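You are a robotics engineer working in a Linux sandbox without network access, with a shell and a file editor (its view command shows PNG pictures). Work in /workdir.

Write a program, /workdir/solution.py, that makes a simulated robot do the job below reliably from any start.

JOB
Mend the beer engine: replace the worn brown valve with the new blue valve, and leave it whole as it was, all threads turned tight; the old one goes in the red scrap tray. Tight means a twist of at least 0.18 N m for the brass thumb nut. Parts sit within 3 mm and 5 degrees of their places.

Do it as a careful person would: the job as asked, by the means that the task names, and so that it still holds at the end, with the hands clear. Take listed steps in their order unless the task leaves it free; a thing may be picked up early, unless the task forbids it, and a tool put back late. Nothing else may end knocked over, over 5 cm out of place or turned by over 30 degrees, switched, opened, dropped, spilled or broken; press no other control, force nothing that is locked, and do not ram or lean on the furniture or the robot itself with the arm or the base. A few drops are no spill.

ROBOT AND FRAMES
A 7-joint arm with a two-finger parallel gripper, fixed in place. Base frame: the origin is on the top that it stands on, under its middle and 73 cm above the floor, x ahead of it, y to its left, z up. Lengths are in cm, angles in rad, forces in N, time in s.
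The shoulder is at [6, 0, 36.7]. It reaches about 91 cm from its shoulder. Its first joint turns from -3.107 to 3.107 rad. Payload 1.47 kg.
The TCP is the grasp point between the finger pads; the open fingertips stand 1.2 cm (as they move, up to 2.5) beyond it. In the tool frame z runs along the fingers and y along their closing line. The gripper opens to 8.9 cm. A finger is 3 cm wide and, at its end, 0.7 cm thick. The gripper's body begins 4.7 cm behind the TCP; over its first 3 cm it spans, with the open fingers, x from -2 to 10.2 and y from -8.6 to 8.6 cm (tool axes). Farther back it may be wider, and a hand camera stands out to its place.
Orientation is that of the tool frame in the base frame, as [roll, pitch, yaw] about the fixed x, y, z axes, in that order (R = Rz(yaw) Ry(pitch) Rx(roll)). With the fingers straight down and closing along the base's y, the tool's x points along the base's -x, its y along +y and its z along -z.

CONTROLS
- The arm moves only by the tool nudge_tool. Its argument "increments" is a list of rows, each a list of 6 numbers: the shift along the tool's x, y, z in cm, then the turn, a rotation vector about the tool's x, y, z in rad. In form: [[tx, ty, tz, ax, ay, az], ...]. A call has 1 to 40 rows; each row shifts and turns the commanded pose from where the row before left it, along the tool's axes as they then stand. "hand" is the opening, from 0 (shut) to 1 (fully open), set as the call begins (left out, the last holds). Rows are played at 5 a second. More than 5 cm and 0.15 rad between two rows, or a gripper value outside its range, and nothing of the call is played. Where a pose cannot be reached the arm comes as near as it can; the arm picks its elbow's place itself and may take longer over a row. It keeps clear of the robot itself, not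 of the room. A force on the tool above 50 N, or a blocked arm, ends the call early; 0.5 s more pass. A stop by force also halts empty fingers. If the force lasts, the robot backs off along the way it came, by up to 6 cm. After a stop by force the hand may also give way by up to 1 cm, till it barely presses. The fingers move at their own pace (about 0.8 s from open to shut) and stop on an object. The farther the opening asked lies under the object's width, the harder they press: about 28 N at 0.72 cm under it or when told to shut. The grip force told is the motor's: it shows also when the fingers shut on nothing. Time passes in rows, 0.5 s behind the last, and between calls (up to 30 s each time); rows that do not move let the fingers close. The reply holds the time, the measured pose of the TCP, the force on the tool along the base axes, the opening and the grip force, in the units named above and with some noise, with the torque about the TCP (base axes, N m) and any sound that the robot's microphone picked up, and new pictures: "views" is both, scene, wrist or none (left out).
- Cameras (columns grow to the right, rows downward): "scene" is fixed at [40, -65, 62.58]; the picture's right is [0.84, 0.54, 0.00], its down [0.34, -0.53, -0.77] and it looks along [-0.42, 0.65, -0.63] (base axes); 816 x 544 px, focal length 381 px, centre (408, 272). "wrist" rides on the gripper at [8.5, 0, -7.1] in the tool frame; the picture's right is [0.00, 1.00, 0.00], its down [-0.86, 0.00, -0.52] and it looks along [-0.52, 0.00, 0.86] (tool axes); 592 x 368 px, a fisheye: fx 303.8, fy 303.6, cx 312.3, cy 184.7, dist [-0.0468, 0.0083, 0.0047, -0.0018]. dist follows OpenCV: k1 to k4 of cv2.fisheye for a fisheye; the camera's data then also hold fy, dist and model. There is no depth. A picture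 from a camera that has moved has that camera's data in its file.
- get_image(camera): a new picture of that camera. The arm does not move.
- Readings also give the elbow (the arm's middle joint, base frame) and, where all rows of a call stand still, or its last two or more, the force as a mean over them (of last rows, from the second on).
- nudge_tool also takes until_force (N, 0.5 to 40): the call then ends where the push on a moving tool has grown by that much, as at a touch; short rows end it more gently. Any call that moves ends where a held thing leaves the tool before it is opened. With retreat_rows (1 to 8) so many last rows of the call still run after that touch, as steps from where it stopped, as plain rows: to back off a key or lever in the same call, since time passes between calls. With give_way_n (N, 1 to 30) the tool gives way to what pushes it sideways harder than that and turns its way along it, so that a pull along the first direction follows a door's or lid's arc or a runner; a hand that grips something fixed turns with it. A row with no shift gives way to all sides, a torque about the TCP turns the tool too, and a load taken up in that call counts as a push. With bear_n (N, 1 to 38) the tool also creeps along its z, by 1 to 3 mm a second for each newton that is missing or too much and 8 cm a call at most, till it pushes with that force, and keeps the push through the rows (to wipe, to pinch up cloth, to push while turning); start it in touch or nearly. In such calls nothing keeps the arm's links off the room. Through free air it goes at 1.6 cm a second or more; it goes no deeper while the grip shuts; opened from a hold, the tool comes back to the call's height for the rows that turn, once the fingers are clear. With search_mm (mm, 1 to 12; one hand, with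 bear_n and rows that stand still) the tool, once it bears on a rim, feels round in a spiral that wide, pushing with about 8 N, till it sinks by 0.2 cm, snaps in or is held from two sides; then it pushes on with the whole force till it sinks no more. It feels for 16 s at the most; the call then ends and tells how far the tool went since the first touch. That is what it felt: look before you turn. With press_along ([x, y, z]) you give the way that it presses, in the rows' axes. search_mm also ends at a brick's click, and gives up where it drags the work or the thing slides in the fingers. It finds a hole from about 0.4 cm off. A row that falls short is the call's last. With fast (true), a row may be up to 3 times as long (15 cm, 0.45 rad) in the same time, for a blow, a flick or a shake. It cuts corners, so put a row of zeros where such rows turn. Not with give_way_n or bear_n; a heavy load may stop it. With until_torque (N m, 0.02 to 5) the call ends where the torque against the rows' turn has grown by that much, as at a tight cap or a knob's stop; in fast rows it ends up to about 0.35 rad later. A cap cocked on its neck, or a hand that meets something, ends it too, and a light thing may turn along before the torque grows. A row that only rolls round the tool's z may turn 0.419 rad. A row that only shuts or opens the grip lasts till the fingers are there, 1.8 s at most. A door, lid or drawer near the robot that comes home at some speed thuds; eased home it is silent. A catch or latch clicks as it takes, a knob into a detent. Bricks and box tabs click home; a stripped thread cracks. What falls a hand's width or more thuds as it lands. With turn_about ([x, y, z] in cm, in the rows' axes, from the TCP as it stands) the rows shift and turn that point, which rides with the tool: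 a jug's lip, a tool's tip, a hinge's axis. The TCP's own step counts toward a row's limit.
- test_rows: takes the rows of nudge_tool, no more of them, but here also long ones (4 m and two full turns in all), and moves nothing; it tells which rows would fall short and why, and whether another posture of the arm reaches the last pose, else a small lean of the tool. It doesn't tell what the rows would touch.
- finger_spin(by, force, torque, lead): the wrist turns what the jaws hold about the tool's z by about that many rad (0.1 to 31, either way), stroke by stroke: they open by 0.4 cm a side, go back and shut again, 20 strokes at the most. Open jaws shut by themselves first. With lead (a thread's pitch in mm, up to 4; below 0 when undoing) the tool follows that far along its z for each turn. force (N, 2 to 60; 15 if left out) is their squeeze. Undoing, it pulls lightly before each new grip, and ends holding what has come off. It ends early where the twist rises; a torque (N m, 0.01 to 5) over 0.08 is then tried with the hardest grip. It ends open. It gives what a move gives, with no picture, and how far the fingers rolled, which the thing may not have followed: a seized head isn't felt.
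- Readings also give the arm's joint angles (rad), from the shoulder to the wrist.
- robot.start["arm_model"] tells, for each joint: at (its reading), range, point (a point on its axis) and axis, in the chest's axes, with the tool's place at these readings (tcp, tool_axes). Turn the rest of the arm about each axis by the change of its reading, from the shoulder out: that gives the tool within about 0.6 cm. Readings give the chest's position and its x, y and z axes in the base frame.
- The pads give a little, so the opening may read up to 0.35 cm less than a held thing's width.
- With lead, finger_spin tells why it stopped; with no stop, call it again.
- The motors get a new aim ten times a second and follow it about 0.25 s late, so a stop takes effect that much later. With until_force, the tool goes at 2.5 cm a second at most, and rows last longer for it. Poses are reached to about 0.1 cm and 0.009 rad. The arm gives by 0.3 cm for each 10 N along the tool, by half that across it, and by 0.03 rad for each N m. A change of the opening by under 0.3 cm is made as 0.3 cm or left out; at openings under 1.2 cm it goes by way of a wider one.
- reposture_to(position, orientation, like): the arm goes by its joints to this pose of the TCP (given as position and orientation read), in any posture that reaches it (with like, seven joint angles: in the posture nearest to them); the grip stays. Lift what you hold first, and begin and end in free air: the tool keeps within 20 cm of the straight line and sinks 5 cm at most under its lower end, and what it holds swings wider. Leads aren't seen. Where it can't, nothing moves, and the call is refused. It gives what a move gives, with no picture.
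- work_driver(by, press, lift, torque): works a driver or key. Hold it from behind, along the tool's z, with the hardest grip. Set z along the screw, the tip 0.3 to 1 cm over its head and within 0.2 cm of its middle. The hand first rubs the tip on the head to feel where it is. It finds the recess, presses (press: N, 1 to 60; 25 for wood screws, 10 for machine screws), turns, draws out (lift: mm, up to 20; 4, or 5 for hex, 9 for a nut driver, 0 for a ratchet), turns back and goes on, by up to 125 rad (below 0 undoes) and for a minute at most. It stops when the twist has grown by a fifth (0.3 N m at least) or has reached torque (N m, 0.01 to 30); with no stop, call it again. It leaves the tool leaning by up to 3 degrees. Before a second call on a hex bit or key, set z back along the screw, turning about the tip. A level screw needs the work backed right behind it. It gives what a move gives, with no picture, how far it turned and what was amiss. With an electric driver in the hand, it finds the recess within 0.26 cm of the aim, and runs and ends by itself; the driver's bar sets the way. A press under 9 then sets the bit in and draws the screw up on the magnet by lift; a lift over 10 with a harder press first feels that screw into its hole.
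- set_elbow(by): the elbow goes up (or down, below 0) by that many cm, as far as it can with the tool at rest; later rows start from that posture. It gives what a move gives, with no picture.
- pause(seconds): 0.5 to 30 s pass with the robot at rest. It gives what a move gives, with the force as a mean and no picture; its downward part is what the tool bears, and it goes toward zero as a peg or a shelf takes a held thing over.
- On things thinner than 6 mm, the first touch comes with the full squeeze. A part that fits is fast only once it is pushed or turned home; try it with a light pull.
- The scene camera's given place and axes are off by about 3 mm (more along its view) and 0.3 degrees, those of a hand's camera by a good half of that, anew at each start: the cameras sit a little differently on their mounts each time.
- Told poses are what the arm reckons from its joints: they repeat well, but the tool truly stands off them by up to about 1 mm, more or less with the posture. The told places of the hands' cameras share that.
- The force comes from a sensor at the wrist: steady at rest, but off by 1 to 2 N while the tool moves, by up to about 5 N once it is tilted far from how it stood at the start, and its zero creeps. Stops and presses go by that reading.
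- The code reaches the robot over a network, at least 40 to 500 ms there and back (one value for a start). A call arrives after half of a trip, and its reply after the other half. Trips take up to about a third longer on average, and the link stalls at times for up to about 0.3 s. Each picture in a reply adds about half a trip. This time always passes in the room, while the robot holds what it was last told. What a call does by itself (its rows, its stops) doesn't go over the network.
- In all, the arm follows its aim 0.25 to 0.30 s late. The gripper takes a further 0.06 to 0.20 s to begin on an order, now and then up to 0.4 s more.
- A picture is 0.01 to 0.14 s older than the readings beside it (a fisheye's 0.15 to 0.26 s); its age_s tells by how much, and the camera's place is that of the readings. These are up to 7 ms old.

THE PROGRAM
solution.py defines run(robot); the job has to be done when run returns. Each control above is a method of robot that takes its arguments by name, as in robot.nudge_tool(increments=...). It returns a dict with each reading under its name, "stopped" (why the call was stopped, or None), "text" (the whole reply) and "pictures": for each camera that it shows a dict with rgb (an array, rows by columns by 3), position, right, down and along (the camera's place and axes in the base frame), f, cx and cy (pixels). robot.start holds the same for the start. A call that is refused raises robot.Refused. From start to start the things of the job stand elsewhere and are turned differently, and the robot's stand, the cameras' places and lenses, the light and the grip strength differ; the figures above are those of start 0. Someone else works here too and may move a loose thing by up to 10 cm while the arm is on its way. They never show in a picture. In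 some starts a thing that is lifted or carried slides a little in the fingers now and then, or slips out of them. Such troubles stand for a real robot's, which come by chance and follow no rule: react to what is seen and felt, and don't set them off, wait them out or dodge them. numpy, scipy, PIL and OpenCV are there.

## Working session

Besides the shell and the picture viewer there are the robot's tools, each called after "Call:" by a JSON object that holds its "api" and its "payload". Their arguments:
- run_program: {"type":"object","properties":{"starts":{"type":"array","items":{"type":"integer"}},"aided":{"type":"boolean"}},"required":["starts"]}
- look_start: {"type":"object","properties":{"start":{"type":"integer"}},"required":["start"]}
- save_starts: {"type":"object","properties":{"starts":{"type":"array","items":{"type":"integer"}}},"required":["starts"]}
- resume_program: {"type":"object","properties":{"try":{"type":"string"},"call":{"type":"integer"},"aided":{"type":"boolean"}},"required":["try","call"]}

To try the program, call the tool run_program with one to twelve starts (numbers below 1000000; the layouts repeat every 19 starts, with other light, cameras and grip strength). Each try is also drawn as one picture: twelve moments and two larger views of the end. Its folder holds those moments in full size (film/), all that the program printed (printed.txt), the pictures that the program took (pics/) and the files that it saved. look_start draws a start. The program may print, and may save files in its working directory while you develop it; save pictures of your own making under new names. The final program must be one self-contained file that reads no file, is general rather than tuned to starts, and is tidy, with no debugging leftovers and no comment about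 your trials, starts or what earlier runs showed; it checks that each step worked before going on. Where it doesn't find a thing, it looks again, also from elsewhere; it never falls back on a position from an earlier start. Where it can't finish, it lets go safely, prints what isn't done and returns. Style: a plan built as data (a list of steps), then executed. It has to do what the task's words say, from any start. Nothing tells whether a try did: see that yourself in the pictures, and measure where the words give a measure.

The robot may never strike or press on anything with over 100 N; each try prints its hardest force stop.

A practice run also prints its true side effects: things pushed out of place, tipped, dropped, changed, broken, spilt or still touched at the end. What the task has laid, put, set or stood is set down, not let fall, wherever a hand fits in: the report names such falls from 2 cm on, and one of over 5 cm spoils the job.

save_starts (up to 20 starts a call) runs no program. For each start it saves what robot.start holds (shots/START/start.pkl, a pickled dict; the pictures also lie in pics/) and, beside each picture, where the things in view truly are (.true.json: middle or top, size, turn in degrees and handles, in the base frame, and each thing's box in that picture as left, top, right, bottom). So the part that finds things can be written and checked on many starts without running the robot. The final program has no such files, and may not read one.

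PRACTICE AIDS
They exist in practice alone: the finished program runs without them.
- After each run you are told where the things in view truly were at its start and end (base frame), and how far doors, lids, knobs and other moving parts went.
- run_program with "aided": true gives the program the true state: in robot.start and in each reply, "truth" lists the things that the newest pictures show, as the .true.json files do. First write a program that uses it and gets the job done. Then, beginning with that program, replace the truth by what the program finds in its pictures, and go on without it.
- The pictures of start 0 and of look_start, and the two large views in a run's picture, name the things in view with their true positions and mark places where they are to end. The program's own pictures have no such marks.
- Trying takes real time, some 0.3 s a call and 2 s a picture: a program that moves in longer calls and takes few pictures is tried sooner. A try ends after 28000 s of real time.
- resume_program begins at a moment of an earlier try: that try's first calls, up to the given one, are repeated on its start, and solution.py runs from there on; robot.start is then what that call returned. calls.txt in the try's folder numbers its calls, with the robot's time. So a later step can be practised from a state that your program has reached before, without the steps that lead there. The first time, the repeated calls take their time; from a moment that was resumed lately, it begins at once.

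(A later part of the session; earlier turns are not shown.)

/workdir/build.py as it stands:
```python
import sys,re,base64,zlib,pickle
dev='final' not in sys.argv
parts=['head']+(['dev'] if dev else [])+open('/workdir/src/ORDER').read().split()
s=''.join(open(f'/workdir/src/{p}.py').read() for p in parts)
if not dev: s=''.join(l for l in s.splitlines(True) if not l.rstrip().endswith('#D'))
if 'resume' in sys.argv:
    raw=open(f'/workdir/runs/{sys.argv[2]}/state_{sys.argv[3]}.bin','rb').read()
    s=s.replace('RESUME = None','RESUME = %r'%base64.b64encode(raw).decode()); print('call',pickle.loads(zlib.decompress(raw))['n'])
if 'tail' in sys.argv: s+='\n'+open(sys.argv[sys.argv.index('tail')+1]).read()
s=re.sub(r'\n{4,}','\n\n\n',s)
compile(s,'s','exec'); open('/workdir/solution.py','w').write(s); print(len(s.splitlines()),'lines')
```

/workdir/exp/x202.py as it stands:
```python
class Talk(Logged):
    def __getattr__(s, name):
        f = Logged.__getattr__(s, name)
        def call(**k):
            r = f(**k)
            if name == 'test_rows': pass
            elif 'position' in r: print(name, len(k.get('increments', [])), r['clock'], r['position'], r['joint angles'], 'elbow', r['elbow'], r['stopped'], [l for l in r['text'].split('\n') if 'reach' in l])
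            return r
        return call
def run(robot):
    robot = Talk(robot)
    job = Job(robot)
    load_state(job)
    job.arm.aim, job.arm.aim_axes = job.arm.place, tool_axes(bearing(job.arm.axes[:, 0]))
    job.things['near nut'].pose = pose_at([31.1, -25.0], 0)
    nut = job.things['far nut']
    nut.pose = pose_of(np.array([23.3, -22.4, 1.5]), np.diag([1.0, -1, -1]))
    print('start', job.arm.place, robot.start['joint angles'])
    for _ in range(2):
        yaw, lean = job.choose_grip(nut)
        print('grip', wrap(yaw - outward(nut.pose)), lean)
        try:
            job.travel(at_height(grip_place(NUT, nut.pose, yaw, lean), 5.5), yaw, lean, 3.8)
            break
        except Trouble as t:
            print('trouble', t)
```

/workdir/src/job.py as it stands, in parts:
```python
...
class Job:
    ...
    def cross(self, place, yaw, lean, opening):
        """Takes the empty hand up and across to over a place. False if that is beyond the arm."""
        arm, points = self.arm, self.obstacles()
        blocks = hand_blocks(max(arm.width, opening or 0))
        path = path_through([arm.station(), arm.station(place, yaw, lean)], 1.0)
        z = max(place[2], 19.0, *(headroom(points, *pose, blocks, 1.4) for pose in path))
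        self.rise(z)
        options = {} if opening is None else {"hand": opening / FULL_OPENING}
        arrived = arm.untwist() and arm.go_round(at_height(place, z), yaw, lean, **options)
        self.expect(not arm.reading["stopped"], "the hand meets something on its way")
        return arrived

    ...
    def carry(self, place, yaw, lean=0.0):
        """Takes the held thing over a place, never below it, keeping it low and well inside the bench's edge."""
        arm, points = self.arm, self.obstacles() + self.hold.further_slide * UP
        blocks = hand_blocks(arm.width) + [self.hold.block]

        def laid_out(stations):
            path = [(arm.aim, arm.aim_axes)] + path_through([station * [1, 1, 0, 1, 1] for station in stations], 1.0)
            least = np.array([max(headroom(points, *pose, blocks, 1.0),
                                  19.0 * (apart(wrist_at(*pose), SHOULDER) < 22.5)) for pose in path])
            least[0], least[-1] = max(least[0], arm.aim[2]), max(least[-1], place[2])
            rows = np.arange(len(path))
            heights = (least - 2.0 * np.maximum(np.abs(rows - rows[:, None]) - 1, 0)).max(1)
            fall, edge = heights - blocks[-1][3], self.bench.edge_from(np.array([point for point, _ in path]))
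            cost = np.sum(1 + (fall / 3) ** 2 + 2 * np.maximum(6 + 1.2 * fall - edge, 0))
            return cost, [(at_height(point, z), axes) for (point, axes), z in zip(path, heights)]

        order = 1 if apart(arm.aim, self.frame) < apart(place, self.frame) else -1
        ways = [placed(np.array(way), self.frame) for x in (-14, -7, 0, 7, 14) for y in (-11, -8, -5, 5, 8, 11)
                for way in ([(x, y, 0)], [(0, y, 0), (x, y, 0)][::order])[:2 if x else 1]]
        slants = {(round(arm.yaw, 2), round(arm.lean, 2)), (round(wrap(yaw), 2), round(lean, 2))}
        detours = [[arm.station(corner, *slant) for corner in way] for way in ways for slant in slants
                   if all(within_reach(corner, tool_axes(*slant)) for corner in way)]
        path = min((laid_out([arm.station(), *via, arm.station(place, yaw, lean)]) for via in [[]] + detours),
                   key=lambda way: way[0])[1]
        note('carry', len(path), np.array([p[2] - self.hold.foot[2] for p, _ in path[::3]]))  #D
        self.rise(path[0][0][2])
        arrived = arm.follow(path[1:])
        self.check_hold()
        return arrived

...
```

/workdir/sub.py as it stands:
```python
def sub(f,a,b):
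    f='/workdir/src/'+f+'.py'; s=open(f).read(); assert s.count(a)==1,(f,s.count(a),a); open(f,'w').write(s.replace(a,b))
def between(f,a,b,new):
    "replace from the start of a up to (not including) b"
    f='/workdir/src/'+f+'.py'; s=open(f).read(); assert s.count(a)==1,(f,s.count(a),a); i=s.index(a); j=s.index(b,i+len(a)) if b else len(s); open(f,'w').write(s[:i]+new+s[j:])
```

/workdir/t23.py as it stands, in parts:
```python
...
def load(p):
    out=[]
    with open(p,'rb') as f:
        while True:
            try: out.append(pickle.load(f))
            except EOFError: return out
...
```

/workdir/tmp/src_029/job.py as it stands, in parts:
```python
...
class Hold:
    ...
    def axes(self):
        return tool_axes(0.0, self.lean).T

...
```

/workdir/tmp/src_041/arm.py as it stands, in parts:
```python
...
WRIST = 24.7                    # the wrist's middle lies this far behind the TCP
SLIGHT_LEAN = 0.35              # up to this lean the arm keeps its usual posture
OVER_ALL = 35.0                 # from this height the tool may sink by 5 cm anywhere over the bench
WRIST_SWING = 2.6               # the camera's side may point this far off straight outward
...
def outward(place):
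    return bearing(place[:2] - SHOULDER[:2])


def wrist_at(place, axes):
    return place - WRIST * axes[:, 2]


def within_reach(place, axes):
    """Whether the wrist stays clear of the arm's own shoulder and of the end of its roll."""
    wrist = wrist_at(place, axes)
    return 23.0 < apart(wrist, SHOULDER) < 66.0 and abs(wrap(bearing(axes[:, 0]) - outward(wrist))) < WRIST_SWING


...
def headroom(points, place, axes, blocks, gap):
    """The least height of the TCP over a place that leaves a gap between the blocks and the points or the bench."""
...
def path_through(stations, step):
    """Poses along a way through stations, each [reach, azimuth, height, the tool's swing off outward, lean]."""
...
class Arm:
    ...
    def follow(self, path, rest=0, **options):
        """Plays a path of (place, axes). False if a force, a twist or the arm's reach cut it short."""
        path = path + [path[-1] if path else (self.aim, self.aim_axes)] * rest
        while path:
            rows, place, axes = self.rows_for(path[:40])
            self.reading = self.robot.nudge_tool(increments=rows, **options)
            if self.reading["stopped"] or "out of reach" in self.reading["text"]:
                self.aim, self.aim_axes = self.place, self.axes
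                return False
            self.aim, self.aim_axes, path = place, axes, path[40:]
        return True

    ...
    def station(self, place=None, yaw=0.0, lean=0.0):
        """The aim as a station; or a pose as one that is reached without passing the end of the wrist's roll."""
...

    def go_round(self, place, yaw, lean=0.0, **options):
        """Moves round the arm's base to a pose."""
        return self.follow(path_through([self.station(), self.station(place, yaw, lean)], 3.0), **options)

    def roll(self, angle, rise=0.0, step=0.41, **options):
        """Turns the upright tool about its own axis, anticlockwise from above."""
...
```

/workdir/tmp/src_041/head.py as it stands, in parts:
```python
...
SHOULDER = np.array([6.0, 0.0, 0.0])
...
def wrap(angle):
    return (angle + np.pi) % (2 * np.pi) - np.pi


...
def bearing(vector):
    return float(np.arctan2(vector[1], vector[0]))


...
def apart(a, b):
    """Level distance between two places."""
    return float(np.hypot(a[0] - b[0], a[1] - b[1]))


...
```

```bash
cd /workdir && cat > e5.py <<'EOF'
from sub import *
sub('arm','''            if self.reading["stopped"] or "out of reach" in self.reading["text"]:
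                self.aim, self.aim_axes = self.place, self.axes
                return False
''','''            stopped = self.reading["stopped"]
            if stopped and "blocked" in stopped:
                self.reading = {**self.robot.set_elbow(by=30), "stopped": stopped}
            if stopped or "out of reach" in self.reading["text"]:
                self.aim, self.aim_axes = self.place, self.axes
                return False
''')
sub('arm','''        """Plays a path of (place, axes). False if a force, a twist or the arm's reach cut it short."""''',
'''        """Plays a path of (place, axes). False if it was cut short; a blocked arm is freed by raising its elbow."""''')
sub('arm','''    def go_round(self, place, yaw, lean=0.0, **options):
        """Moves round the arm's base to a pose."""
        return self.follow(path_through([self.station(), self.station(place, yaw, lean)], 3.0), **options)
''','''    def route(self, place, yaw, lean=0.0):
        """Stations to a pose. The tool turns and leans so far out that the elbow need not swing aside for it."""
        start, end = self.station(), self.station(place, yaw, lean)
        for reach in (0, 30, 35, 40, 45):
            out, back = (np.r_[max(station[0], reach), station[1:]] for station in (start, end))
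            cramps = [cramp(*pose) for pose in path_through([out, out, back], 3.0)]
            if max(cramps) < max(cramps[0], cramps[-1]) + 0.5:
                break
        return [start] + [out] * bool(reach > start[0]) + [back] * bool(reach > end[0]) + [end]

    def go_round(self, place, yaw, lean=0.0, **options):
        """Moves round the arm's base to a pose."""
        return self.follow(path_through(self.route(place, yaw, lean), 3.0), **options)
''')
sub('arm','''def within_reach(place, axes):
    """Whether the wrist stays clear of the arm's own shoulder and of the end of its roll."""
    wrist = wrist_at(place, axes)
    return 23.0 < apart(wrist, SHOULDER) < 66.0 and abs(wrap(bearing(axes[:, 0]) - outward(wrist))) < WRIST_SWING
''','''def cramp(place, axes):
    """By how much the wrist is nearer to the shoulder than the arm's usual posture allows."""
    return max(WRIST_REACH[0] - apart(wrist_at(place, axes), SHOULDER), 0.0)


def within_reach(place, axes):
    """Whether the wrist stays clear of the arm's own shoulder and of the end of its roll."""
    wrist, (least, most) = wrist_at(place, axes), WRIST_REACH
    return least < apart(wrist, SHOULDER) < most and abs(wrap(bearing(axes[:, 0]) - outward(wrist))) < WRIST_SWING
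''')
sub('arm','''SLIGHT_LEAN = 0.35 ''','''WRIST_REACH = (23.0, 66.0)      # and between these level distances from the shoulder
SLIGHT_LEAN = 0.35 ''')
sub('job','''        path = path_through([arm.station(), arm.station(place, yaw, lean)], 1.0)
        z = max(place[2], 19.0,''','''        path = path_through(arm.route(place, yaw, lean), 1.0)
        z = max(place[2], 19.0,''')
sub('job','''            least = np.array([max(headroom(points, *pose, blocks, 1.0),
                                  19.0 * (apart(wrist_at(*pose), SHOULDER) < 22.5)) for pose in path])
''','''            cramps = np.array([cramp(*pose) for pose in path])
            least = np.maximum([headroom(points, *pose, blocks, 1.0) for pose in path], 19.0 * (cramps > 0.5))
''')
sub('job','''            cost = np.sum(1 + (fall / 3) ** 2 + 2 * np.maximum(6 + 1.2 * fall - edge, 0))
''','''            cost = np.sum(1 + (fall / 3) ** 2 + 2 * np.maximum(6 + 1.2 * fall - edge, 0) + 10 * cramps ** 2)
''')
sub('job','''        path = min((laid_out([arm.station(), *via, arm.station(place, yaw, lean)]) for via in [[]] + detours),
                   key=lambda way: way[0])[1]
''','''        start, *direct, end = arm.route(place, yaw, lean)
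        path = min((laid_out([start, *via, end]) for via in [direct] + detours), key=lambda way: way[0])[1]
''')
EOF
python3 e5.py && python3 build.py resume 042_start202 13 tail exp/x202.py; grep -n "def pull_clear" -A8 src/job.py | tail -5
```

```text
call 505
2070 lines
587-        self.travel(run_up, bearing(axes[:, 0]), opening=kind.opening)
588-        near = place - 4 * axes[:, 2]
589-        there = (arm.line(run_up, axes) and arm.line(near, axes, 1.0, until_force=6) and arm.settle(near, axes, 0.05)
590-                 and (arm.line(place, axes, 0.3, until_force=6) or np.linalg.norm(arm.place - place) < 0.4))
591-        if not (there and self.grip(kind)):
```

Call:
{"api": "resume_program", "payload": {"try": "041_start202", "call": 577}}

```text
start 202: the program ran to its end; ended at 970 s after 9 calls; force stops 0; side effects: none; picture: runs/047_start202/film.png
truly, at the start (base frame, cm): blue valve middle [23.7, -21.0, 1.2], turned -73.0 degrees; clear barrel middle [24.3, -35.0, 6.2], turned 90.0 degrees; piston middle [24.3, -35.0, 8.7], turned 90.0 degrees; top plate middle [24.3, -35.0, 11.4], turned 90.0 degrees; brass thumb nut middle [24.3, -39.6, 12.1], turned 90.0 degrees; brass thumb nut middle [24.3, -30.4, 12.1], turned 90.0 degrees; scrap tray top [25.6, -9.2, 0.4], turned 106.0 degrees; red scrap tray middle [25.6, -9.2, 1.4], turned 106.0 degrees
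truly, at the end (base frame, cm): clear barrel middle [24.3, -35.1, 6.2], turned 90.0 degrees; piston middle [24.3, -35.1, 8.7], turned 90.0 degrees; top plate middle [24.3, -35.1, 11.4], turned 90.0 degrees; brass thumb nut middle [31.7, -18.5, 0.8], turned 73.0 degrees; brass thumb nut middle [31.1, -25.0, 0.8], turned -105.0 degrees; worn brown valve middle [26.4, -11.5, 1.6], turned 93.0 degrees; scrap tray top [25.6, -9.2, 0.4], turned 106.0 degrees; red scrap tray middle [25.6, -9.2, 1.4], turned 106.0 degrees; leaflet middle [2.6, -35.6, 13.3], turned 87.0 degrees
start [ 23.4  -22.39  10.9 ] [-0.457, -0.061, -0.482, 2.909, -0.105, 0.284, -2.025]
grip -1.0063612205319639 -0.9
nudge_tool 3 959.9 [23.42, -22.43, 18.98] [-0.539, -0.431, -0.419, 2.868, -0.274, 0.684, -1.897] elbow [-1.92, 2.2, 65.29] None []
reposture_to 0 961.3 [23.42, -22.36, 18.98] [-0.93, -0.401, 0.024, 2.873, 0.014, 0.667, -2.105] elbow [2.22, 5.4, 65.7] None []
nudge_tool 34 969.9 [23.69, -21.31, 19.03] [0.527, 0.44, -0.487, 2.641, 2.175, -0.775, -0.251] elbow [21.6, 6.29, 61.21] None []
```

```bash
cd /workdir && python3 - <<'EOF'
from sub import *
sub('job','''            cost = np.sum(1 + (fall / 3) ** 2 + 2 * np.maximum(6 + 1.2 * fall - edge, 0) + 10 * cramps ** 2)
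''','''            needless = np.maximum(cramps - cramps[[0, -1]].max(), 0)
            cost = np.sum(1 + (fall / 3) ** 2 + 2 * np.maximum(6 + 1.2 * fall - edge, 0) + 10 * needless ** 2)
''')
EOF
cat exp/drop2.py
```

```text
def run(robot):
    try: run2(robot)
    except Exception:
        import traceback; note('CRASH', traceback.format_exc())
def run2(robot):
    raw = robot; robot = Logged(robot); job = Job(robot); arm = job.arm
    rng = np.random.default_rng(int(abs(raw.start['position'][0]) * 1000) + SEED)
    targets = set(int(t) for t in rng.choice(CHOICES, DROPS, replace=False))
    note('TARGETS', sorted(targets))
    follow = arm.follow; armed = [False]; carry = job.carry; now = [0]
    def my_follow(path, rest=0, **k):
        if armed[0] and len(path) > 4 and not k:
            armed[0] = False
            n = int(rng.integers(2, len(path) - 1)); th = job.hold.thing
            follow(path[:n]); at = job.held_pose()
            follow(path[n:n + 3], hand=min((arm.width + 0.8) / FULL_OPENING, 1)); follow([], 2)
            note('DROP', th.name, n, len(path), at, job.bench.local(at[:3]))
            return follow(path[n + 3:], 4, hand=th.kind.squeeze / FULL_OPENING)
        return follow(path, rest, **k)
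    def my_carry(*a, **k):
        armed[0] = now[0] in targets; targets.discard(now[0])
        try: return carry(*a, **k)
        finally: armed[0] = False
    arm.follow = my_follow; job.carry = my_carry
    for index, step in enumerate(PLAN):
        now[0] = index
        note('==', index, *step)
        try:
            job.do(*step)
        except (Trouble, robot.Refused) as trouble:
            note('GIVE UP', trouble)
            job.give_up()
            print(f"Stopped: {trouble}.")
            return
    print("The beer engine is mended.")
SEED = 1; DROPS = 2; CHOICES = [3, 4, 5, 6, 7, 8, 9, 10, 11, 12, 13, 14]
```

```bash
cd /workdir && sed -i 's/^SEED = 1;/SEED = 2;/' exp/drop2.py && python3 build.py tail exp/drop2.py
```

```text
2081 lines
```

Call:
{"api": "run_program", "payload": {"starts": [60,61,62,63,64,65,66,67,68,69,75,76], "aided": true}}

```text
start 60: the program ran to its end; ended at 1719 s after 1060 calls; force stops 0; side effects: none; picture: runs/048_start60/film.png
truly, at the start (base frame, cm): blue valve middle [28.9, -22.7, 1.2], turned 151.0 degrees; clear barrel middle [24.3, -35.0, 6.2], turned 90.0 degrees; piston middle [24.3, -35.0, 8.7], turned 90.0 degrees; top plate middle [24.3, -35.0, 11.4], turned 90.0 degrees; brass thumb nut middle [24.3, -39.6, 12.1], turned 90.0 degrees; brass thumb nut middle [24.3, -30.4, 12.1], turned 90.0 degrees; scrap tray top [22.9, -12.0, 0.4], turned 146.0 degrees; red scrap tray middle [22.9, -12.0, 1.4], turned 146.0 degrees; leaflet middle [2.4, -39.9, 13.3], turned 94.0 degrees
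truly, at the end (base frame, cm): clear barrel middle [24.4, -35.0, 6.2], turned 107.0 degrees; piston middle [24.4, -35.0, 8.7], turned 90.0 degrees; top plate middle [24.3, -35.0, 11.4], turned 90.0 degrees; brass thumb nut middle [24.3, -39.6, 12.2], turned -56.0 degrees; brass thumb nut middle [24.3, -30.4, 12.2], turned -77.0 degrees; worn brown valve middle [24.9, -14.6, 1.6], turned 131.0 degrees; scrap tray top [22.9, -12.0, 0.4], turned 146.0 degrees; leaflet middle [2.4, -39.9, 13.3], turned 94.0 degrees; red scrap tray middle [22.9, -12.0, 1.4], turned 146.0 degrees
truly, parts that move: orange gas valve turns from 0 (shut) to 90 (open) degrees: 0 at the start, 0 to 0 on the way, 0 at the end
Trying again: the barrel slipped out of the fingers.
Trying again: the barrel slipped out of the fingers.
The beer engine is mended.

start 61: the program ran to its end; ended at 1742 s after 1042 calls; force stops 0; side effects: none; picture: runs/048_start61/film.png
truly, at the start (base frame, cm): blue valve middle [51.0, 2.3, 1.2], turned -24.0 degrees; clear barrel middle [35.0, 5.7, 6.2], turned 0.0 degrees; piston middle [35.0, 5.7, 8.7], turned 0.0 degrees; top plate middle [35.0, 5.7, 11.4], turned 0.0 degrees; brass thumb nut middle [30.4, 5.7, 12.1], turned 0.0 degrees; brass thumb nut middle [39.6, 5.7, 12.1], turned 0.0 degrees; scrap tray top [63.0, 9.2, 0.4], turned 0.0 degrees; red scrap tray middle [63.0, 9.2, 1.4], turned 0.0 degrees
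truly, at the end (base frame, cm): clear barrel middle [35.0, 5.7, 6.2], turned 11.0 degrees; piston middle [35.0, 5.7, 8.7], turned -106.0 degrees; top plate middle [35.1, 5.7, 11.4], turned 0.0 degrees; brass thumb nut middle [30.4, 5.7, 12.2], turned -169.0 degrees; brass thumb nut middle [39.6, 5.7, 12.2], turned -152.0 degrees; worn brown valve middle [63.0, 9.2, 1.6], turned -14.0 degrees; scrap tray top [63.0, 9.2, 0.4], turned 0.0 degrees; leaflet middle [41.8, 30.8, 13.3], turned -1.0 degrees; red scrap tray middle [63.0, 9.2, 1.4], turned 0.0 degrees
Trying again: the piston slipped out of the fingers.
Trying again: the piston slipped out of the fingers.
The beer engine is mended.

start 62: the program ran to its end; ended at 2505 s after 1519 calls; force stops 0; side effects: none; picture: runs/048_start62/film.png
truly, at the start (base frame, cm): blue valve middle [50.7, -2.3, 1.2], turned -97.0 degrees; clear barrel middle [30.0, 5.7, 6.2], turned 0.0 degrees; piston middle [30.0, 5.7, 8.7], turned 0.0 degrees; top plate middle [30.0, 5.7, 11.4], turned 0.0 degrees; brass thumb nut middle [25.4, 5.7, 12.1], turned 0.0 degrees; brass thumb nut middle [34.6, 5.7, 12.1], turned 0.0 degrees; scrap tray top [55.3, 9.7, 0.4], turned -17.0 degrees; leaflet middle [35.2, 27.9, 13.3], turned 1.0 degrees
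truly, at the end (base frame, cm): clear barrel middle [30.1, 5.7, 6.2], turned 3.0 degrees; piston middle [30.1, 5.8, 8.7], turned 0.0 degrees; top plate middle [30.1, 5.7, 11.4], turned -1.0 degrees; brass thumb nut middle [25.4, 5.7, 12.2], turned 156.0 degrees; brass thumb nut middle [34.6, 5.7, 12.2], turned 174.0 degrees; worn brown valve middle [55.5, 9.7, 1.6], turned 46.0 degrees; scrap tray top [55.3, 9.7, 0.4], turned -17.0 degrees; leaflet middle [35.2, 27.9, 13.3], turned 1.0 degrees; red scrap tray middle [55.3, 9.7, 1.4], turned -17.0 degrees
Trying again: the near nut slipped out of the fingers.
Trying again: the old valve slipped out of the fingers.
Trying again: the near nut does not come tight.
Trying again: the near nut does not come tight.
The beer engine is mended.

start 63: the program ran to its end; ended at 1932 s after 1117 calls; force stops 0; side effects: none; picture: runs/048_start63/film.png
truly, at the start (base frame, cm): blue valve middle [42.4, -30.8, 1.2], turned 2.0 degrees; clear barrel middle [28.8, -20.7, 6.2], turned -45.0 degrees; piston middle [28.8, -20.7, 8.7], turned -45.0 degrees; top plate middle [28.8, -20.7, 11.4], turned -45.0 degrees; brass thumb nut middle [25.5, -17.5, 12.1], turned -45.0 degrees; brass thumb nut middle [32.0, -24.0, 12.1], turned -45.0 degrees; scrap tray top [51.1, -38.0, 0.4], turned -45.0 degrees; leaflet middle [39.4, -1.6, 13.3], turned -54.0 degrees; red scrap tray middle [51.1, -38.0, 1.4], turned -45.0 degrees
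truly, at the end (base frame, cm): clear barrel middle [28.8, -20.7, 6.2], turned -45.0 degrees; piston middle [28.8, -20.7, 8.7], turned -45.0 degrees; top plate middle [28.8, -20.7, 11.4], turned -45.0 degrees; brass thumb nut middle [25.5, -17.5, 12.2], turned -156.0 degrees; brass thumb nut middle [32.0, -24.0, 12.2], turned 170.0 degrees; worn brown valve middle [51.1, -38.2, 1.6], turned -59.0 degrees; scrap tray top [51.1, -38.0, 0.4], turned -45.0 degrees; leaflet middle [39.4, -1.6, 13.3], turned -54.0 degrees; red scrap tray middle [51.1, -38.0, 1.4], turned -45.0 degrees
Trying again: the near nut slipped out of the fingers.
Trying again: the near nut slipped out of the fingers.
The beer engine is mended.

start 64: the program ran to its end; ended at 1383 s after 972 calls; force stops 0; side effects: none; picture: runs/048_start64/film.png
truly, at the start (base frame, cm): blue valve middle [48.0, -1.6, 1.2], turned 95.0 degrees; clear barrel middle [35.0, 5.7, 6.2], turned 0.0 degrees; piston middle [35.0, 5.7, 8.7], turned 0.0 degrees; top plate middle [35.0, 5.7, 11.4], turned 0.0 degrees; brass thumb nut middle [30.4, 5.7, 12.1], turned 0.0 degrees; brass thumb nut middle [39.6, 5.7, 12.1], turned 0.0 degrees; scrap tray top [57.2, 0.4, 0.4], turned 96.0 degrees
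truly, at the end (base frame, cm): clear barrel middle [35.0, 5.6, 6.2], turned 9.0 degrees; piston middle [35.0, 5.6, 8.7], turned 0.0 degrees; top plate middle [35.1, 5.7, 11.4], turned 0.0 degrees; brass thumb nut middle [30.4, 5.7, 12.2], turned -161.0 degrees; brass thumb nut middle [39.6, 5.7, 12.2], turned -141.0 degrees; worn brown valve middle [57.5, 0.5, 1.6], turned -7.0 degrees; scrap tray top [57.2, 0.4, 0.4], turned 96.0 degrees; leaflet middle [43.1, 23.7, 13.3], turned -2.0 degrees; red scrap tray middle [57.2, 0.4, 1.4], turned 96.0 degrees
Trying again: the far nut slipped out of the fingers.
Trying again: the barrel slipped out of the fingers.
The beer engine is mended.

start 65: the program ran to its end; ended at 1174 s after 663 calls; force stops 0; side effects: none; picture: runs/048_start65/film.png
truly, at the start (base frame, cm): blue valve middle [36.2, 34.6, 1.2], turned -67.0 degrees; clear barrel middle [24.2, 25.2, 6.2], turned 45.0 degrees; piston middle [24.2, 25.2, 8.7], turned 45.0 degrees; top plate middle [24.2, 25.2, 11.4], turned 45.0 degrees; brass thumb nut middle [21.0, 22.0, 12.1], turned 45.0 degrees; brass thumb nut middle [27.5, 28.5, 12.1], turned 45.0 degrees; scrap tray top [41.6, 47.5, 0.4], turned 45.0 degrees
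truly, at the end (base frame, cm): blue valve middle [24.9, 40.9, 1.2], turned 14.0 degrees; clear barrel middle [34.8, 19.3, 4.0], turned 40.0 degrees; piston middle [29.5, 41.2, 5.8], turned 49.0 degrees; top plate middle [45.6, 32.5, 1.2], turned 45.0 degrees; brass thumb nut middle [39.8, 24.9, 0.8], turned 115.0 degrees; brass thumb nut middle [29.8, 14.9, 0.8], turned 117.0 degrees; worn brown valve middle [41.6, 47.6, 1.6], turned -55.0 degrees; scrap tray top [41.6, 47.5, 0.4], turned 45.0 degrees; leaflet middle [8.6, 41.6, 13.3], turned 45.0 degrees; red scrap tray middle [41.6, 47.5, 1.4], turned 45.0 degrees
Trying again: the old valve slipped out of the fingers.
Trying again: the new valve slipped out of the fingers.
Trying again: there is no room to grip the new valve.
Trying again: there is no room to grip the new valve.
Trying again: there is no room to grip the new valve.
Stopped: there is no room to grip the new valve.

start 66: the program ran to its end; ended at 1805 s after 1184 calls; force stops 0; side effects: none; picture: runs/048_start66/film.png
truly, at the start (base frame, cm): blue valve middle [27.0, 42.4, 1.2], turned -175.0 degrees; clear barrel middle [20.7, 28.8, 6.2], turned 45.0 degrees; piston middle [20.7, 28.8, 8.7], turned 45.0 degrees; top plate middle [20.7, 28.8, 11.4], turned 45.0 degrees; brass thumb nut middle [17.5, 25.5, 12.1], turned 45.0 degrees; brass thumb nut middle [24.0, 32.0, 12.1], turned 45.0 degrees; scrap tray top [36.1, 49.2, 0.4], turned -156.0 degrees; leaflet middle [8.4, 50.6, 13.3], turned 42.0 degrees
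truly, at the end (base frame, cm): clear barrel middle [20.7, 28.9, 6.2], turned 159.0 degrees; piston middle [20.7, 28.9, 8.7], turned 45.0 degrees; top plate middle [20.7, 28.8, 11.4], turned 45.0 degrees; brass thumb nut middle [17.5, 25.5, 12.2], turned -68.0 degrees; brass thumb nut middle [24.0, 32.0, 12.2], turned 89.0 degrees; worn brown valve middle [35.7, 49.6, 1.6], turned 9.0 degrees; scrap tray top [35.8, 49.2, 0.4], turned -157.0 degrees; leaflet middle [8.4, 50.6, 13.3], turned 42.0 degrees; red scrap tray middle [35.8, 49.2, 1.4], turned -157.0 degrees
Trying again: the far nut slipped out of the fingers.
Trying again: the new valve slipped out of the fingers.
Trying again: the barrel slipped out of the fingers.
The beer engine is mended.

start 67: the program ran to its end; ended at 643 s after 299 calls; force stops 0; side effects: none; picture: runs/048_start67/film.png
truly, at the start (base frame, cm): blue valve middle [30.8, -9.6, 1.2], turned 142.0 degrees; clear barrel middle [41.9, -7.5, 6.2], turned 135.0 degrees; piston middle [41.9, -7.5, 8.7], turned 135.0 degrees; top plate middle [41.9, -7.5, 11.4], turned 135.0 degrees; brass thumb nut middle [45.2, -10.8, 12.1], turned 135.0 degrees; brass thumb nut middle [38.7, -4.3, 12.1], turned 135.0 degrees; scrap tray top [26.6, 5.8, 0.4], turned -28.0 degrees
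truly, at the end (base frame, cm): blue valve middle [30.8, -9.6, 1.2], turned 142.0 degrees; clear barrel middle [41.9, -7.5, 6.2], turned 135.0 degrees; piston middle [41.9, -7.5, 8.7], turned 135.0 degrees; top plate middle [41.9, -7.6, 11.4], turned 135.0 degrees; brass thumb nut middle [66.7, -14.7, 0.8], turned -25.0 degrees; brass thumb nut middle [49.9, 0.3, 0.8], turned -122.0 degrees; scrap tray top [26.6, 5.8, 0.4], turned -28.0 degrees; red scrap tray middle [26.6, 5.8, 1.4], turned -28.0 degrees; leaflet middle [28.7, -26.9, 13.3], turned 134.0 degrees
truly, parts that move: orange gas valve turns from 0 (shut) to 90 (open) degrees: 0 at the start, 0 to 0 on the way, 0 at the end
Trying again: the far nut slipped out of the fingers.
Trying again: the far nut is not to be found.
Trying again: the far nut is not to be found.
Trying again: the far nut is not to be found.
Stopped: the far nut is not to be found.

start 68: the program ran to its end; ended at 1936 s after 1251 calls; force stops 0; side effects: none; picture: runs/048_start68/film.png
truly, at the start (base frame, cm): blue valve middle [26.9, 36.6, 1.2], turned 77.0 degrees; clear barrel middle [20.7, 21.7, 6.2], turned 45.0 degrees; piston middle [20.7, 21.7, 8.7], turned 45.0 degrees; top plate middle [20.7, 21.7, 11.4], turned 45.0 degrees; brass thumb nut middle [17.5, 18.5, 12.1], turned 45.0 degrees; brass thumb nut middle [24.0, 25.0, 12.1], turned 45.0 degrees; scrap tray top [38.0, 44.0, 0.4], turned 45.0 degrees
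truly, at the end (base frame, cm): clear barrel middle [20.7, 21.6, 6.2], turned 44.0 degrees; piston middle [20.7, 21.7, 8.7], turned 45.0 degrees; top plate middle [20.7, 21.7, 11.4], turned 45.0 degrees; brass thumb nut middle [17.5, 18.5, 12.2], turned -121.0 degrees; brass thumb nut middle [24.0, 25.0, 12.2], turned -101.0 degrees; worn brown valve middle [38.0, 44.0, 1.6], turned -72.0 degrees; scrap tray top [38.0, 44.0, 0.4], turned 45.0 degrees; leaflet middle [8.5, 42.6, 13.3], turned 44.0 degrees; red scrap tray middle [38.0, 44.0, 1.4], turned 45.0 degrees
Trying again: the barrel slipped out of the fingers.
Trying again: the old valve slipped out of the fingers.
Trying again: the old valve does not come to rest where it should.
The beer engine is mended.

start 69: the program ran to its end; ended at 1976 s after 1079 calls; force stops 0; side effects: none; picture: runs/048_start69/film.png
truly, at the start (base frame, cm): blue valve middle [23.7, -21.0, 1.2], turned -73.0 degrees; clear barrel middle [24.3, -35.0, 6.2], turned 90.0 degrees; piston middle [24.3, -35.0, 8.7], turned 90.0 degrees; top plate middle [24.3, -35.0, 11.4], turned 90.0 degrees; brass thumb nut middle [24.3, -39.6, 12.1], turned 90.0 degrees; brass thumb nut middle [24.3, -30.4, 12.1], turned 90.0 degrees; scrap tray top [25.6, -9.2, 0.4], turned 106.0 degrees
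truly, at the end (base frame, cm): clear barrel middle [24.3, -35.0, 6.2], turned 90.0 degrees; piston middle [24.3, -35.0, 8.7], turned 78.0 degrees; top plate middle [24.3, -35.1, 11.4], turned 90.0 degrees; brass thumb nut middle [24.3, -39.6, 12.2], turned 142.0 degrees; brass thumb nut middle [24.3, -30.4, 12.2], turned -78.0 degrees; worn brown valve middle [26.1, -11.2, 1.6], turned 93.0 degrees; scrap tray top [25.6, -9.2, 0.4], turned 106.0 degrees; leaflet middle [2.6, -35.6, 13.3], turned 87.0 degrees; red scrap tray middle [25.6, -9.2, 1.4], turned 106.0 degrees
truly, parts that move: orange gas valve turns from 0 (shut) to 90 (open) degrees: 0 at the start, 0 to 0 on the way, 0 at the end
Trying again: the new valve slipped out of the fingers.
Trying again: the far nut slipped out of the fingers.
The beer engine is mended.

start 75: the program ran to its end; ended at 2129 s after 1193 calls; force stops 1, the hardest at 101 N; side effects: none; picture: runs/048_start75/film.png
truly, at the start (base frame, cm): blue valve middle [39.8, -28.0, 1.2], turned -70.0 degrees; clear barrel middle [21.7, -20.7, 6.2], turned -45.0 degrees; piston middle [21.7, -20.7, 8.7], turned -45.0 degrees; top plate middle [21.7, -20.7, 11.4], turned -45.0 degrees; brass thumb nut middle [18.5, -17.5, 12.1], turned -45.0 degrees; brass thumb nut middle [25.0, -24.0, 12.1], turned -45.0 degrees; scrap tray top [35.6, -39.4, 0.4], turned 83.0 degrees; leaflet middle [42.5, -8.1, 13.3], turned -44.0 degrees; red scrap tray middle [35.6, -39.4, 1.4], turned 83.0 degrees
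truly, at the end (base frame, cm): clear barrel middle [21.7, -20.7, 6.2], turned -15.0 degrees; piston middle [21.7, -20.7, 8.7], turned -49.0 degrees; top plate middle [21.8, -20.8, 11.4], turned 135.0 degrees; brass thumb nut middle [18.5, -17.5, 12.1], turned 103.0 degrees; brass thumb nut middle [25.0, -24.0, 12.1], turned 151.0 degrees; worn brown valve middle [35.7, -39.4, 1.6], turned 170.0 degrees; scrap tray top [35.6, -39.4, 0.4], turned 83.0 degrees; leaflet middle [42.5, -8.1, 13.3], turned -44.0 degrees; red scrap tray middle [35.6, -39.4, 1.4], turned 83.0 degrees
Trying again: the top plate slipped out of the fingers.
Trying again: the old valve slipped out of the fingers.
The beer engine is mended.

start 76: the program ran to its end; ended at 653 s after 359 calls; force stops 0; side effects: none; picture: runs/048_start76/film.png
truly, at the start (base frame, cm): blue valve middle [4.4, -20.5, 1.2], turned -26.0 degrees; clear barrel middle [5.7, -35.0, 6.2], turned -90.0 degrees; piston middle [5.7, -35.0, 8.7], turned -90.0 degrees; top plate middle [5.7, -35.0, 11.4], turned -90.0 degrees; brass thumb nut middle [5.7, -30.4, 12.1], turned -90.0 degrees; brass thumb nut middle [5.7, -39.6, 12.1], turned -90.0 degrees; scrap tray top [4.9, -52.2, 0.4], turned -2.0 degrees
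truly, at the end (base frame, cm): blue valve middle [4.4, -20.5, 1.2], turned -26.0 degrees; clear barrel middle [5.7, -34.9, 6.2], turned -90.0 degrees; piston middle [15.3, -40.3, 5.8], turned 38.0 degrees; top plate middle [12.6, -63.7, 1.2], turned -120.0 degrees; brass thumb nut middle [-5.4, -31.6, 0.8], turned -8.0 degrees; brass thumb nut middle [-4.8, -25.2, 0.8], turned -11.0 degrees; worn brown valve middle [5.7, -35.0, 3.2], turned -90.0 degrees; leaflet middle [29.4, -42.2, 13.3], turned -88.0 degrees; red scrap tray middle [4.9, -52.2, 1.4], turned -2.0 degrees
Trying again: the piston slipped out of the fingers.
Trying again: the arm cannot rise.
Trying again: the arm cannot rise.
Trying again: the arm cannot rise.
Stopped: the arm cannot rise.
```

```bash
cd /workdir; grep -B6 -A3 "passed its limit" runs/048_start75/log.txt | cut -c1-200; n=$(grep "passed its limit" runs/048_start75/log.txt | cut -d' ' -f1); python3 - $n <<'EOF'
import pickle,sys,numpy as np
n=int(sys.argv[1])
with open('/workdir/runs/048_start75/log.pkl','rb') as f:
    while True:
        try: r=pickle.load(f)
        except EOFError: break
        if n-4<=r['n']<=n+1 and 'position' in r:
            k=r['call'][1]
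            print(r['n'],r['call'][0],len(k.get('increments',[])),{a:b for a,b in k.items() if a not in('increments','orientation','position','like')},r['position'],r['orientation'],r['joint angles'],r['wrist_force'],r['width'],(r['stopped'] or '')[:70])
EOF
```

```text
Traceback (most recent call last):
  File "<stdin>", line 2, in <module>
IndexError: list index out of range
```

```bash
cd /workdir && awk '/DROP/{p=1} p' runs/048_start76/log.txt | cut -c1-190 | head -40; echo; grep -n "TROUBLE\|firm\|!!" runs/048_start62/log.txt | cut -c1-150
```

```text
221 372s DROP piston 11 28 [15.87 -35.16 5.20 -1.57 0.000 0.001] [0.12 10.15 5.20]
223 377s TROUBLE the piston slipped out of the fingers
235 396s guess piston 0.80 [17.79 -40.34 2.57 -1.43 1.73 0.28] T(-0.19 0.02 z-2.6 t101 y172.0)
244 419s checked ((0.78 [17.74 -40.35 2.71 -1.43 1.75 0.28])) T(-0.13 0.01 z-2.6 t101 y172.0)
244 419s grip piston inf 1.29 0.00
245 419s any piston -1.85 w 2.60 down [-0.29 0.20 -0.94] [7.36 11.38 5.56] 0
255 447s lay [14.85 -11.18 2.35] [1.54 -1.57 -0.000] 1.00
255 447s carry 31 [7.75 7.84 9.43 13.39 17.39 13.39 9.02 15.02 18.23 16.23 10.23]
261 468s down piston [-5.47 -49.81 2.27 1.53 -1.57 0.007] False [-0.40 0.30 0.50] T(-0.06 -0.04 z-0.9 t89 y0.0)
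273 488s guess piston 0.68 [-6.71 -49.22 2.75 1.43 -1.78 0.18] T(-0.07 0.03 z-2.6 t101 y-12.0)
282 516s checked ((0.69 [-6.71 -49.20 2.67 1.65 -1.72 0.14])) T(0.04 -0.06 z-2.6 t101 y-12.0)
282 516s grip piston 353.39 0.17 0.00
302 546s hold piston [8.41 0.00 0.23] 1.73 seen None w 1.19 H[2.77 0.13 5.36]t101
302 546s lay [14.75 -11.20 2.80] [-1.57 -1.76 0.006] 1.00
302 546s carry 2 [4.82]
308 556s down piston [-5.52 -49.72 2.91 -1.58 -1.76 0.014] False [-0.30 0.20 0.30] T(-0.03 -0.13 z-2.6 t102 y-7.0)
320 575s guess piston 0.76 [-5.08 -49.77 2.80 1.54 -1.78 -0.04] T(-0.11 -0.05 z-2.7 t101 y-7.0)
330 604s checked ((0.69 [-5.11 -49.76 2.66 1.76 -1.74 -0.07])) T(0.05 -0.10 z-2.7 t101 y-7.0)
331 604s grip piston 128.72 0.26 -1.00
344 628s hold piston [5.16 -0.00 8.14] 0.74 seen None w 1.19 H[-2.36 0.04 6.37]t101
346 628s park piston [4.90 9.80 0.00] 0.00 1 0.80
346 628s carry 32 [1.27 5.28 5.28 5.25 5.90 5.79 8.04 7.64 8.30 8.73 7.49]
352 646s down piston [15.46 -40.08 0.30 -1.58 -0.09 -0.001] False [-0.10 0.00 0.30] T(-0.05 0.06 z-0.1 t7 y36.0)
355 649s !! out of reach, approached as far as the arm can: row 1 (row 1: joint 5, 6 at its end (1 is at the shoulder); short by 2.9 cm and 0.0 rad)
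355 649s TROUBLE the arm cannot rise
356 650s !! out of reach, approached as far as the arm can: row 1 (row 1: joint 5, 6 at its end (1 is at the shoulder); short by 2.5 cm and 0.0 rad)
356 650s TROUBLE the arm cannot rise
357 651s !! out of reach, approached as far as the arm can: row 1 (row 1: joint 5, 6 at its end (1 is at the shoulder); short by 2.5 cm and 0.0 rad)
357 651s TROUBLE the arm cannot rise
358 652s !! out of reach, approached as far as the arm can: row 1 (row 1: joint 5, 6 at its end (1 is at the shoulder); short by 2.4 cm and 0.0 rad)
358 652s TROUBLE the arm cannot rise
358 652s GIVE UP the arm cannot rise
359 653s !! out of reach, approached as far as the arm can: row 1 (row 1: joint 5, 6 at its end (1 is at the shoulder); short by 2.5 cm and 0.0 rad)

31:88 182s !! heard: thud
33:91 186s TROUBLE the near nut slipped out of the fingers
91:325 592s TROUBLE the old valve slipped out of the fingers
96:367 687s !! out of reach, approached as far as the arm can: row 4 (row 4: the arm would meet the robot's body; short by 0.5 cm and 0.0 rad)
213:978 1748s !! out of reach, approached as far as the arm can: row 6 (row 6: the arm would meet the robot's body; short by 0.0 cm and 0.052 rad)
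305:1124 1957s firm near nut 0.01 92
306:1124 1957s TROUBLE the near nut does not come tight
396:1267 2163s firm near nut 0.03 92
397:1267 2163s TROUBLE the near nut does not come tight
482:1406 2363s firm near nut 0.29 87
518:1470 2444s firm far nut 0.30 37
540:1517 2503s firm near nut 0.30 23
```

```bash
cd /workdir && cat > jl.py <<'EOF'
import pickle,sys,numpy as np
def load(run):
    out=[]
    with open(f'/workdir/runs/{run}/log.pkl','rb') as f:
        while True:
            try: out.append(pickle.load(f))
            except EOFError: return out
def show(r):
    k=r['call'][1]
    print(r['n'],r['call'][0][:5],len(k.get('increments',[])),{a:round(b,2) for a,b in k.items() if a not in('increments','orientation','position','like','camera')},r['position'],np.round(r['orientation'],2).tolist(),'q',np.round(r['joint angles'],2).tolist(),'F',r['wrist_force'],'w',r['width'],(r['stopped'] or '')[:90])
if __name__=='__main__':
    for r in load(sys.argv[1]):
        if int(sys.argv[2])<=r['n']<=int(sys.argv[3]) and 'position' in r: show(r)
EOF
python3 - <<'EOF'
import sys; sys.path.insert(0,'/workdir')
from jl import *
L=load('048_start75')
for i,r in enumerate(L):
    if 'stops so far' in r['text'] or '101' in str(r.get('stopped')):
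        for x in L[i-4:i+3]:
            if 'position' in x: show(x)
        print(r['text'][-400:]); n=r['n']; break
import subprocess
print(subprocess.run(f"awk '$1>={n-30} && $1<={n+15}' runs/048_start75/log.txt | cut -c1-170",shell=True,capture_output=True,text=True).stdout)
EOF
echo; python3 jl.py 048_start76 350 356; echo; awk '$1>=930 && $1<=1040' runs/048_start62/log.txt | cut -c1-150 | head -30
```

```text
952 nudge 2 {} [18.45, -17.41, 15.8] [-3.14, 0.0, 1.35] q [-0.47, -0.71, -0.71, 3.09, -0.68, 0.74, -1.86] F [-0.2, 0.8, -0.7] w 2.8 
953 nudge 2 {} [18.45, -17.4, 15.8] [-3.14, 0.0, 1.35] q [-0.47, -0.71, -0.71, 3.09, -0.68, 0.74, -1.86] F [-0.2, 0.7, -0.7] w 2.8 
954 nudge 2 {} [18.43, -17.39, 15.75] [3.14, -0.0, 1.35] q [-0.47, -0.71, -0.72, 3.09, -0.68, 0.74, -1.87] F [-0.3, 0.8, -0.8] w 2.8 
955 nudge 10 {'until_force': 4} [18.41, -17.38, 14.85] [3.14, -0.0, 1.35] q [-0.46, -0.66, -0.74, 3.1, -0.7, 0.68, -1.87] F [0.8, -0.2, -0.6] w 2.8 
956 nudge 10 {'until_force': 3} [18.43, -17.4, 14.65] [3.14, -0.0, 1.35] q [-0.46, -0.64, -0.75, 3.1, -0.7, 0.67, -1.86] F [2.1, -1.3, -3.3] w 2.8 stopped in row 3: the force on the tool passed its limit at 101 N (the readings are from a
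957 nudge 16 {'until_torque': 0.12} [18.38, -17.45, 14.59] [3.14, 0.01, 3.03] q [-1.12, -0.55, 0.26, 3.14, 0.27, 0.56, 2.12] F [-1.7, -3.3, -3.5] w 2.8 
958 nudge 1 {'hand': 0.39} [18.37, -17.45, 14.59] [3.14, 0.01, 3.03] q [-1.12, -0.55, 0.26, 3.14, 0.27, 0.56, 2.13] F [-0.2, 0.7, -0.1] w 3.47 
.101, -0.703, 0.667, -1.864]
elbow: [-8.49, 3.22, 62.51]
joints allow a turn about the tool's z of: [5.585, -1.571]
chest position: [0.01, 0.0, 36.7]
chest axes: [[1.0, 0.0, 0.0], [0.0, 1.0, 0.0], [0.0, 0.0, 1.0]]
stops so far: 1, the hardest at 101 N
stopped in row 3: the force on the tool passed its limit at 101 N (the readings are from after the stop); the commanded pose is now the measured one
932 1753s enter near nut [0.00 0.00] [0.05 -0.10] [18.47 -17.55 12.78 1.34 0.004 -0.007] [-0.40 1.10 0.20] True T(0.03 -0.05 z12.8 t0 y166.0)
933 1753s track near nut slid [-0.06 0.05 0.07] 0.81 H[-0.07 0.04 2.64]t0
939 1762s enter near nut [0.08 0.00] [0.08 0.011] [18.54 -17.45 12.68 1.35 -0.002 0.001] [-0.80 0.40 -0.90] True T(-0.04 -0.05 z12.7 t0 y166.0)
940 1762s track near nut slid [0.011 -0.05 -0.015] 0.80 H[-0.08 -0.03 2.71]t0
947 1772s enter near nut [0.04 0.07] [0.09 0.11] [18.53 -17.39 12.65 1.35 0.003 0.006] [-0.80 0.50 -1.00] True T(-0.03 -0.01 z12.7 t0 y166.0)
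948 1772s track near nut slid [-0.000 -0.02 -0.03] 0.79 H[-0.05 -0.02 2.68]t0
955 1782s enter near nut [-0.04 0.07] [-0.04 0.06] [18.42 -17.40 12.12 1.35 0.004 -0.007] [0.80 -0.20 -0.60] False T(-0.02 -0.00 z12.2 t0 y166.0)
956 1784s rests [18.44 -17.42 11.92 1.35 0.004 -0.007] [2.10 -1.30 -3.30] T(0.06 -0.08 z12.0 t0 y167.0)
957 1788s on 0 True [-1.70 -3.30 -3.50] 0.02 [18.38 -17.45 14.59] T(0.02 -0.04 z11.9 t0 y-96.0)
962 1801s on 1 True [-0.90 1.00 -0.50] -0.02 [18.43 -17.45 14.50] T(0.02 -0.04 z11.9 t0 y2.0)
968 1815s on 2 True [-0.20 1.30 0.00] 0.00 [18.43 -17.47 14.53] T(0.02 -0.04 z11.8 t0 y98.0)
969 1817s tug True 0.00 [-0.40 1.10 0.50]


350 nudge 1 {} [15.44, -40.86, 11.68] [3.14, 0.65, -1.57] q [-1.5, 1.33, 0.27, 0.83, 3.02, -1.64, -2.88] F [0.0, 0.2, -1.1] w 1.19 
351 nudge 2 {'until_force': 4} [15.49, -40.83, 10.15] [-3.14, 0.65, -1.57] q [-1.52, 1.38, 0.36, 0.8, 2.94, -1.63, -2.84] F [-0.2, 0.3, -1.2] w 1.19 
352 nudge 15 {'until_force': 2.5} [15.44, -40.89, 9.91] [-3.14, 0.65, -1.57] q [-1.55, 1.41, 0.46, 0.78, 2.84, -1.65, -2.8] F [-0.1, 0.0, 0.3] w 1.19 stopped in row 5: the force on the tool changed by as much as was asked; the commanded pos
353 nudge 1 {'hand': 0.36} [15.44, -40.89, 9.91] [-3.14, 0.65, -1.57] q [-1.55, 1.41, 0.46, 0.78, 2.84, -1.65, -2.8] F [0.0, 0.0, 0.1] w 3.2 
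354 nudge 2 {} [15.44, -40.73, 15.46] [-3.14, 0.65, -1.57] q [-1.49, 1.22, 0.24, 0.92, 3.06, -1.65, -2.88] F [0.0, -0.1, 0.1] w 3.2 
355 nudge 4 {} [15.43, -40.71, 15.45] [-3.14, 0.65, -1.58] q [-1.49, 1.22, 0.24, 0.92, 3.06, -1.65, -2.88] F [0.0, 0.1, 0.1] w 3.2 
356 nudge 4 {} [15.41, -40.72, 15.83] [-3.14, 0.65, -1.58] q [-1.5, 1.21, 0.24, 0.92, 3.06, -1.66, -2.88] F [-0.2, 0.2, 0.1] w 3.2 

930 1665s hold near nut [0.45 -0.00 3.06] 0.30 seen [0.36 0.018 3.10] w 2.82 H[0.54 0.02 3.04]t0
930 1665s park near nut [14.70 5.60 0.00] 0.00 0 0.80
930 1665s carry 26 [3.63 2.66 2.85 2.97 3.02 2.48 3.73 2.48 2.48]
935 1678s track near nut slid [-0.02 -0.005 0.03] 0.79 H[0.48 0.05 3.01]t0
937 1682s down near nut [44.70 11.22 0.02 -0.004 0.000 0.003] False [0.30 -1.60 0.80] T(-0.00 -0.02 z0.0 t0 y120.0)
939 1685s grip near nut 0.32 -0.28 0.00
947 1699s see near nut [44.70 11.21 0.00 -0.004 0.00 0.00] 0.94 moved [-0.004 -0.009] T(0.00 -0.01 z0.0 t0 y120.0)
955 1708s see near nut [44.69 11.19 0.00 -0.004 0.00 0.00] 0.91 moved [-0.002 -0.03] T(0.01 0.01 z0.0 t0 y120.0)
962 1716s hold near nut [-0.018 0.00 2.62] -0.00 seen [-0.13 0.010 2.70] w 2.82 H[-0.013 0.05 2.62]t0
962 1716s carry 31 [2.00 2.60 2.60 5.27 6.90 7.48 9.71 12.31 13.51 16.38 16.38]
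967 1730s track near nut slid [0.019 -0.011 0.03] 0.90 H[-0.002 0.03 2.61]t1
976 1743s enter near nut [0.00 0.00] [-0.003 -0.04] [25.35 5.70 12.36 2.59 0.000 -0.003] [0.40 -1.90 0.20] False T(-0.05 -0.00 z12.4 t1 y-92.0)
977 1746s rests [25.35 5.70 12.36 2.59 0.000 -0.003] [0.10 -2.00 0.10] T(-0.05 -0.00 z12.4 t1 y-92.0)
978 1748s !! out of reach, approached as far as the arm can: row 6 (row 6: the arm would meet the robot's body; short by 0.0 cm and 0.052 rad)
978 1748s on 0 False [0.20 -1.70 0.30] -0.02 [25.32 5.70 14.92] T(0.01 0.01 z12.3 t1 y172.0)
980 1750s == 15 tighten near nut
989 1761s see near nut [24.90 5.68 11.40 0.00 0.00 0.00] 0.88 moved [-0.49 -0.006] T(0.50 0.02 z12.0 t0 y174.0)
996 1770s see near nut [24.73 5.68 11.40 0.00 0.00 0.00] 0.87 moved [-0.17 0.001] T(0.67 0.02 z12.0 t0 y174.0)
1014 1802s tight 0.00 -0.89 2.69 T(0.50 0.02 z11.9 t0 y-35.0)
1015 1803s tight 0.01 -0.94 2.69 T(0.50 0.02 z11.9 t0 y-38.0)
1016 1804s tight 0.02 -0.98 2.69 T(0.50 0.02 z11.9 t0 y-40.0)
1017 1806s tight 0.01 -1.02 2.69 T(0.50 0.02 z11.9 t0 y-43.0)
1018 1807s tight 0.01 -1.06 2.69 T(0.50 0.02 z11.9 t0 y-45.0)
1019 1808s tight -0.02 -1.10 2.69 T(0.50 0.02 z11.9 t0 y-48.0)
1020 1809s tight 0.00 -1.14 2.69 T(0.50 0.02 z11.9 t0 y-50.0)
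1021 1811s tight 0.00 -1.18 2.69 T(0.50 0.02 z11.9 t0 y-52.0)
1022 1812s tight -0.01 -1.22 2.69 T(0.50 0.02 z11.9 t0 y-54.0)
1023 1813s tight -0.01 -1.26 2.69 T(0.50 0.02 z11.9 t0 y-56.0)
1024 1814s tight -0.01 -1.30 2.69 T(0.50 0.02 z11.9 t0 y-59.0)
1025 1815s tight -0.01 -1.34 2.69 T(0.50 0.02 z11.9 t0 y-61.0)
```

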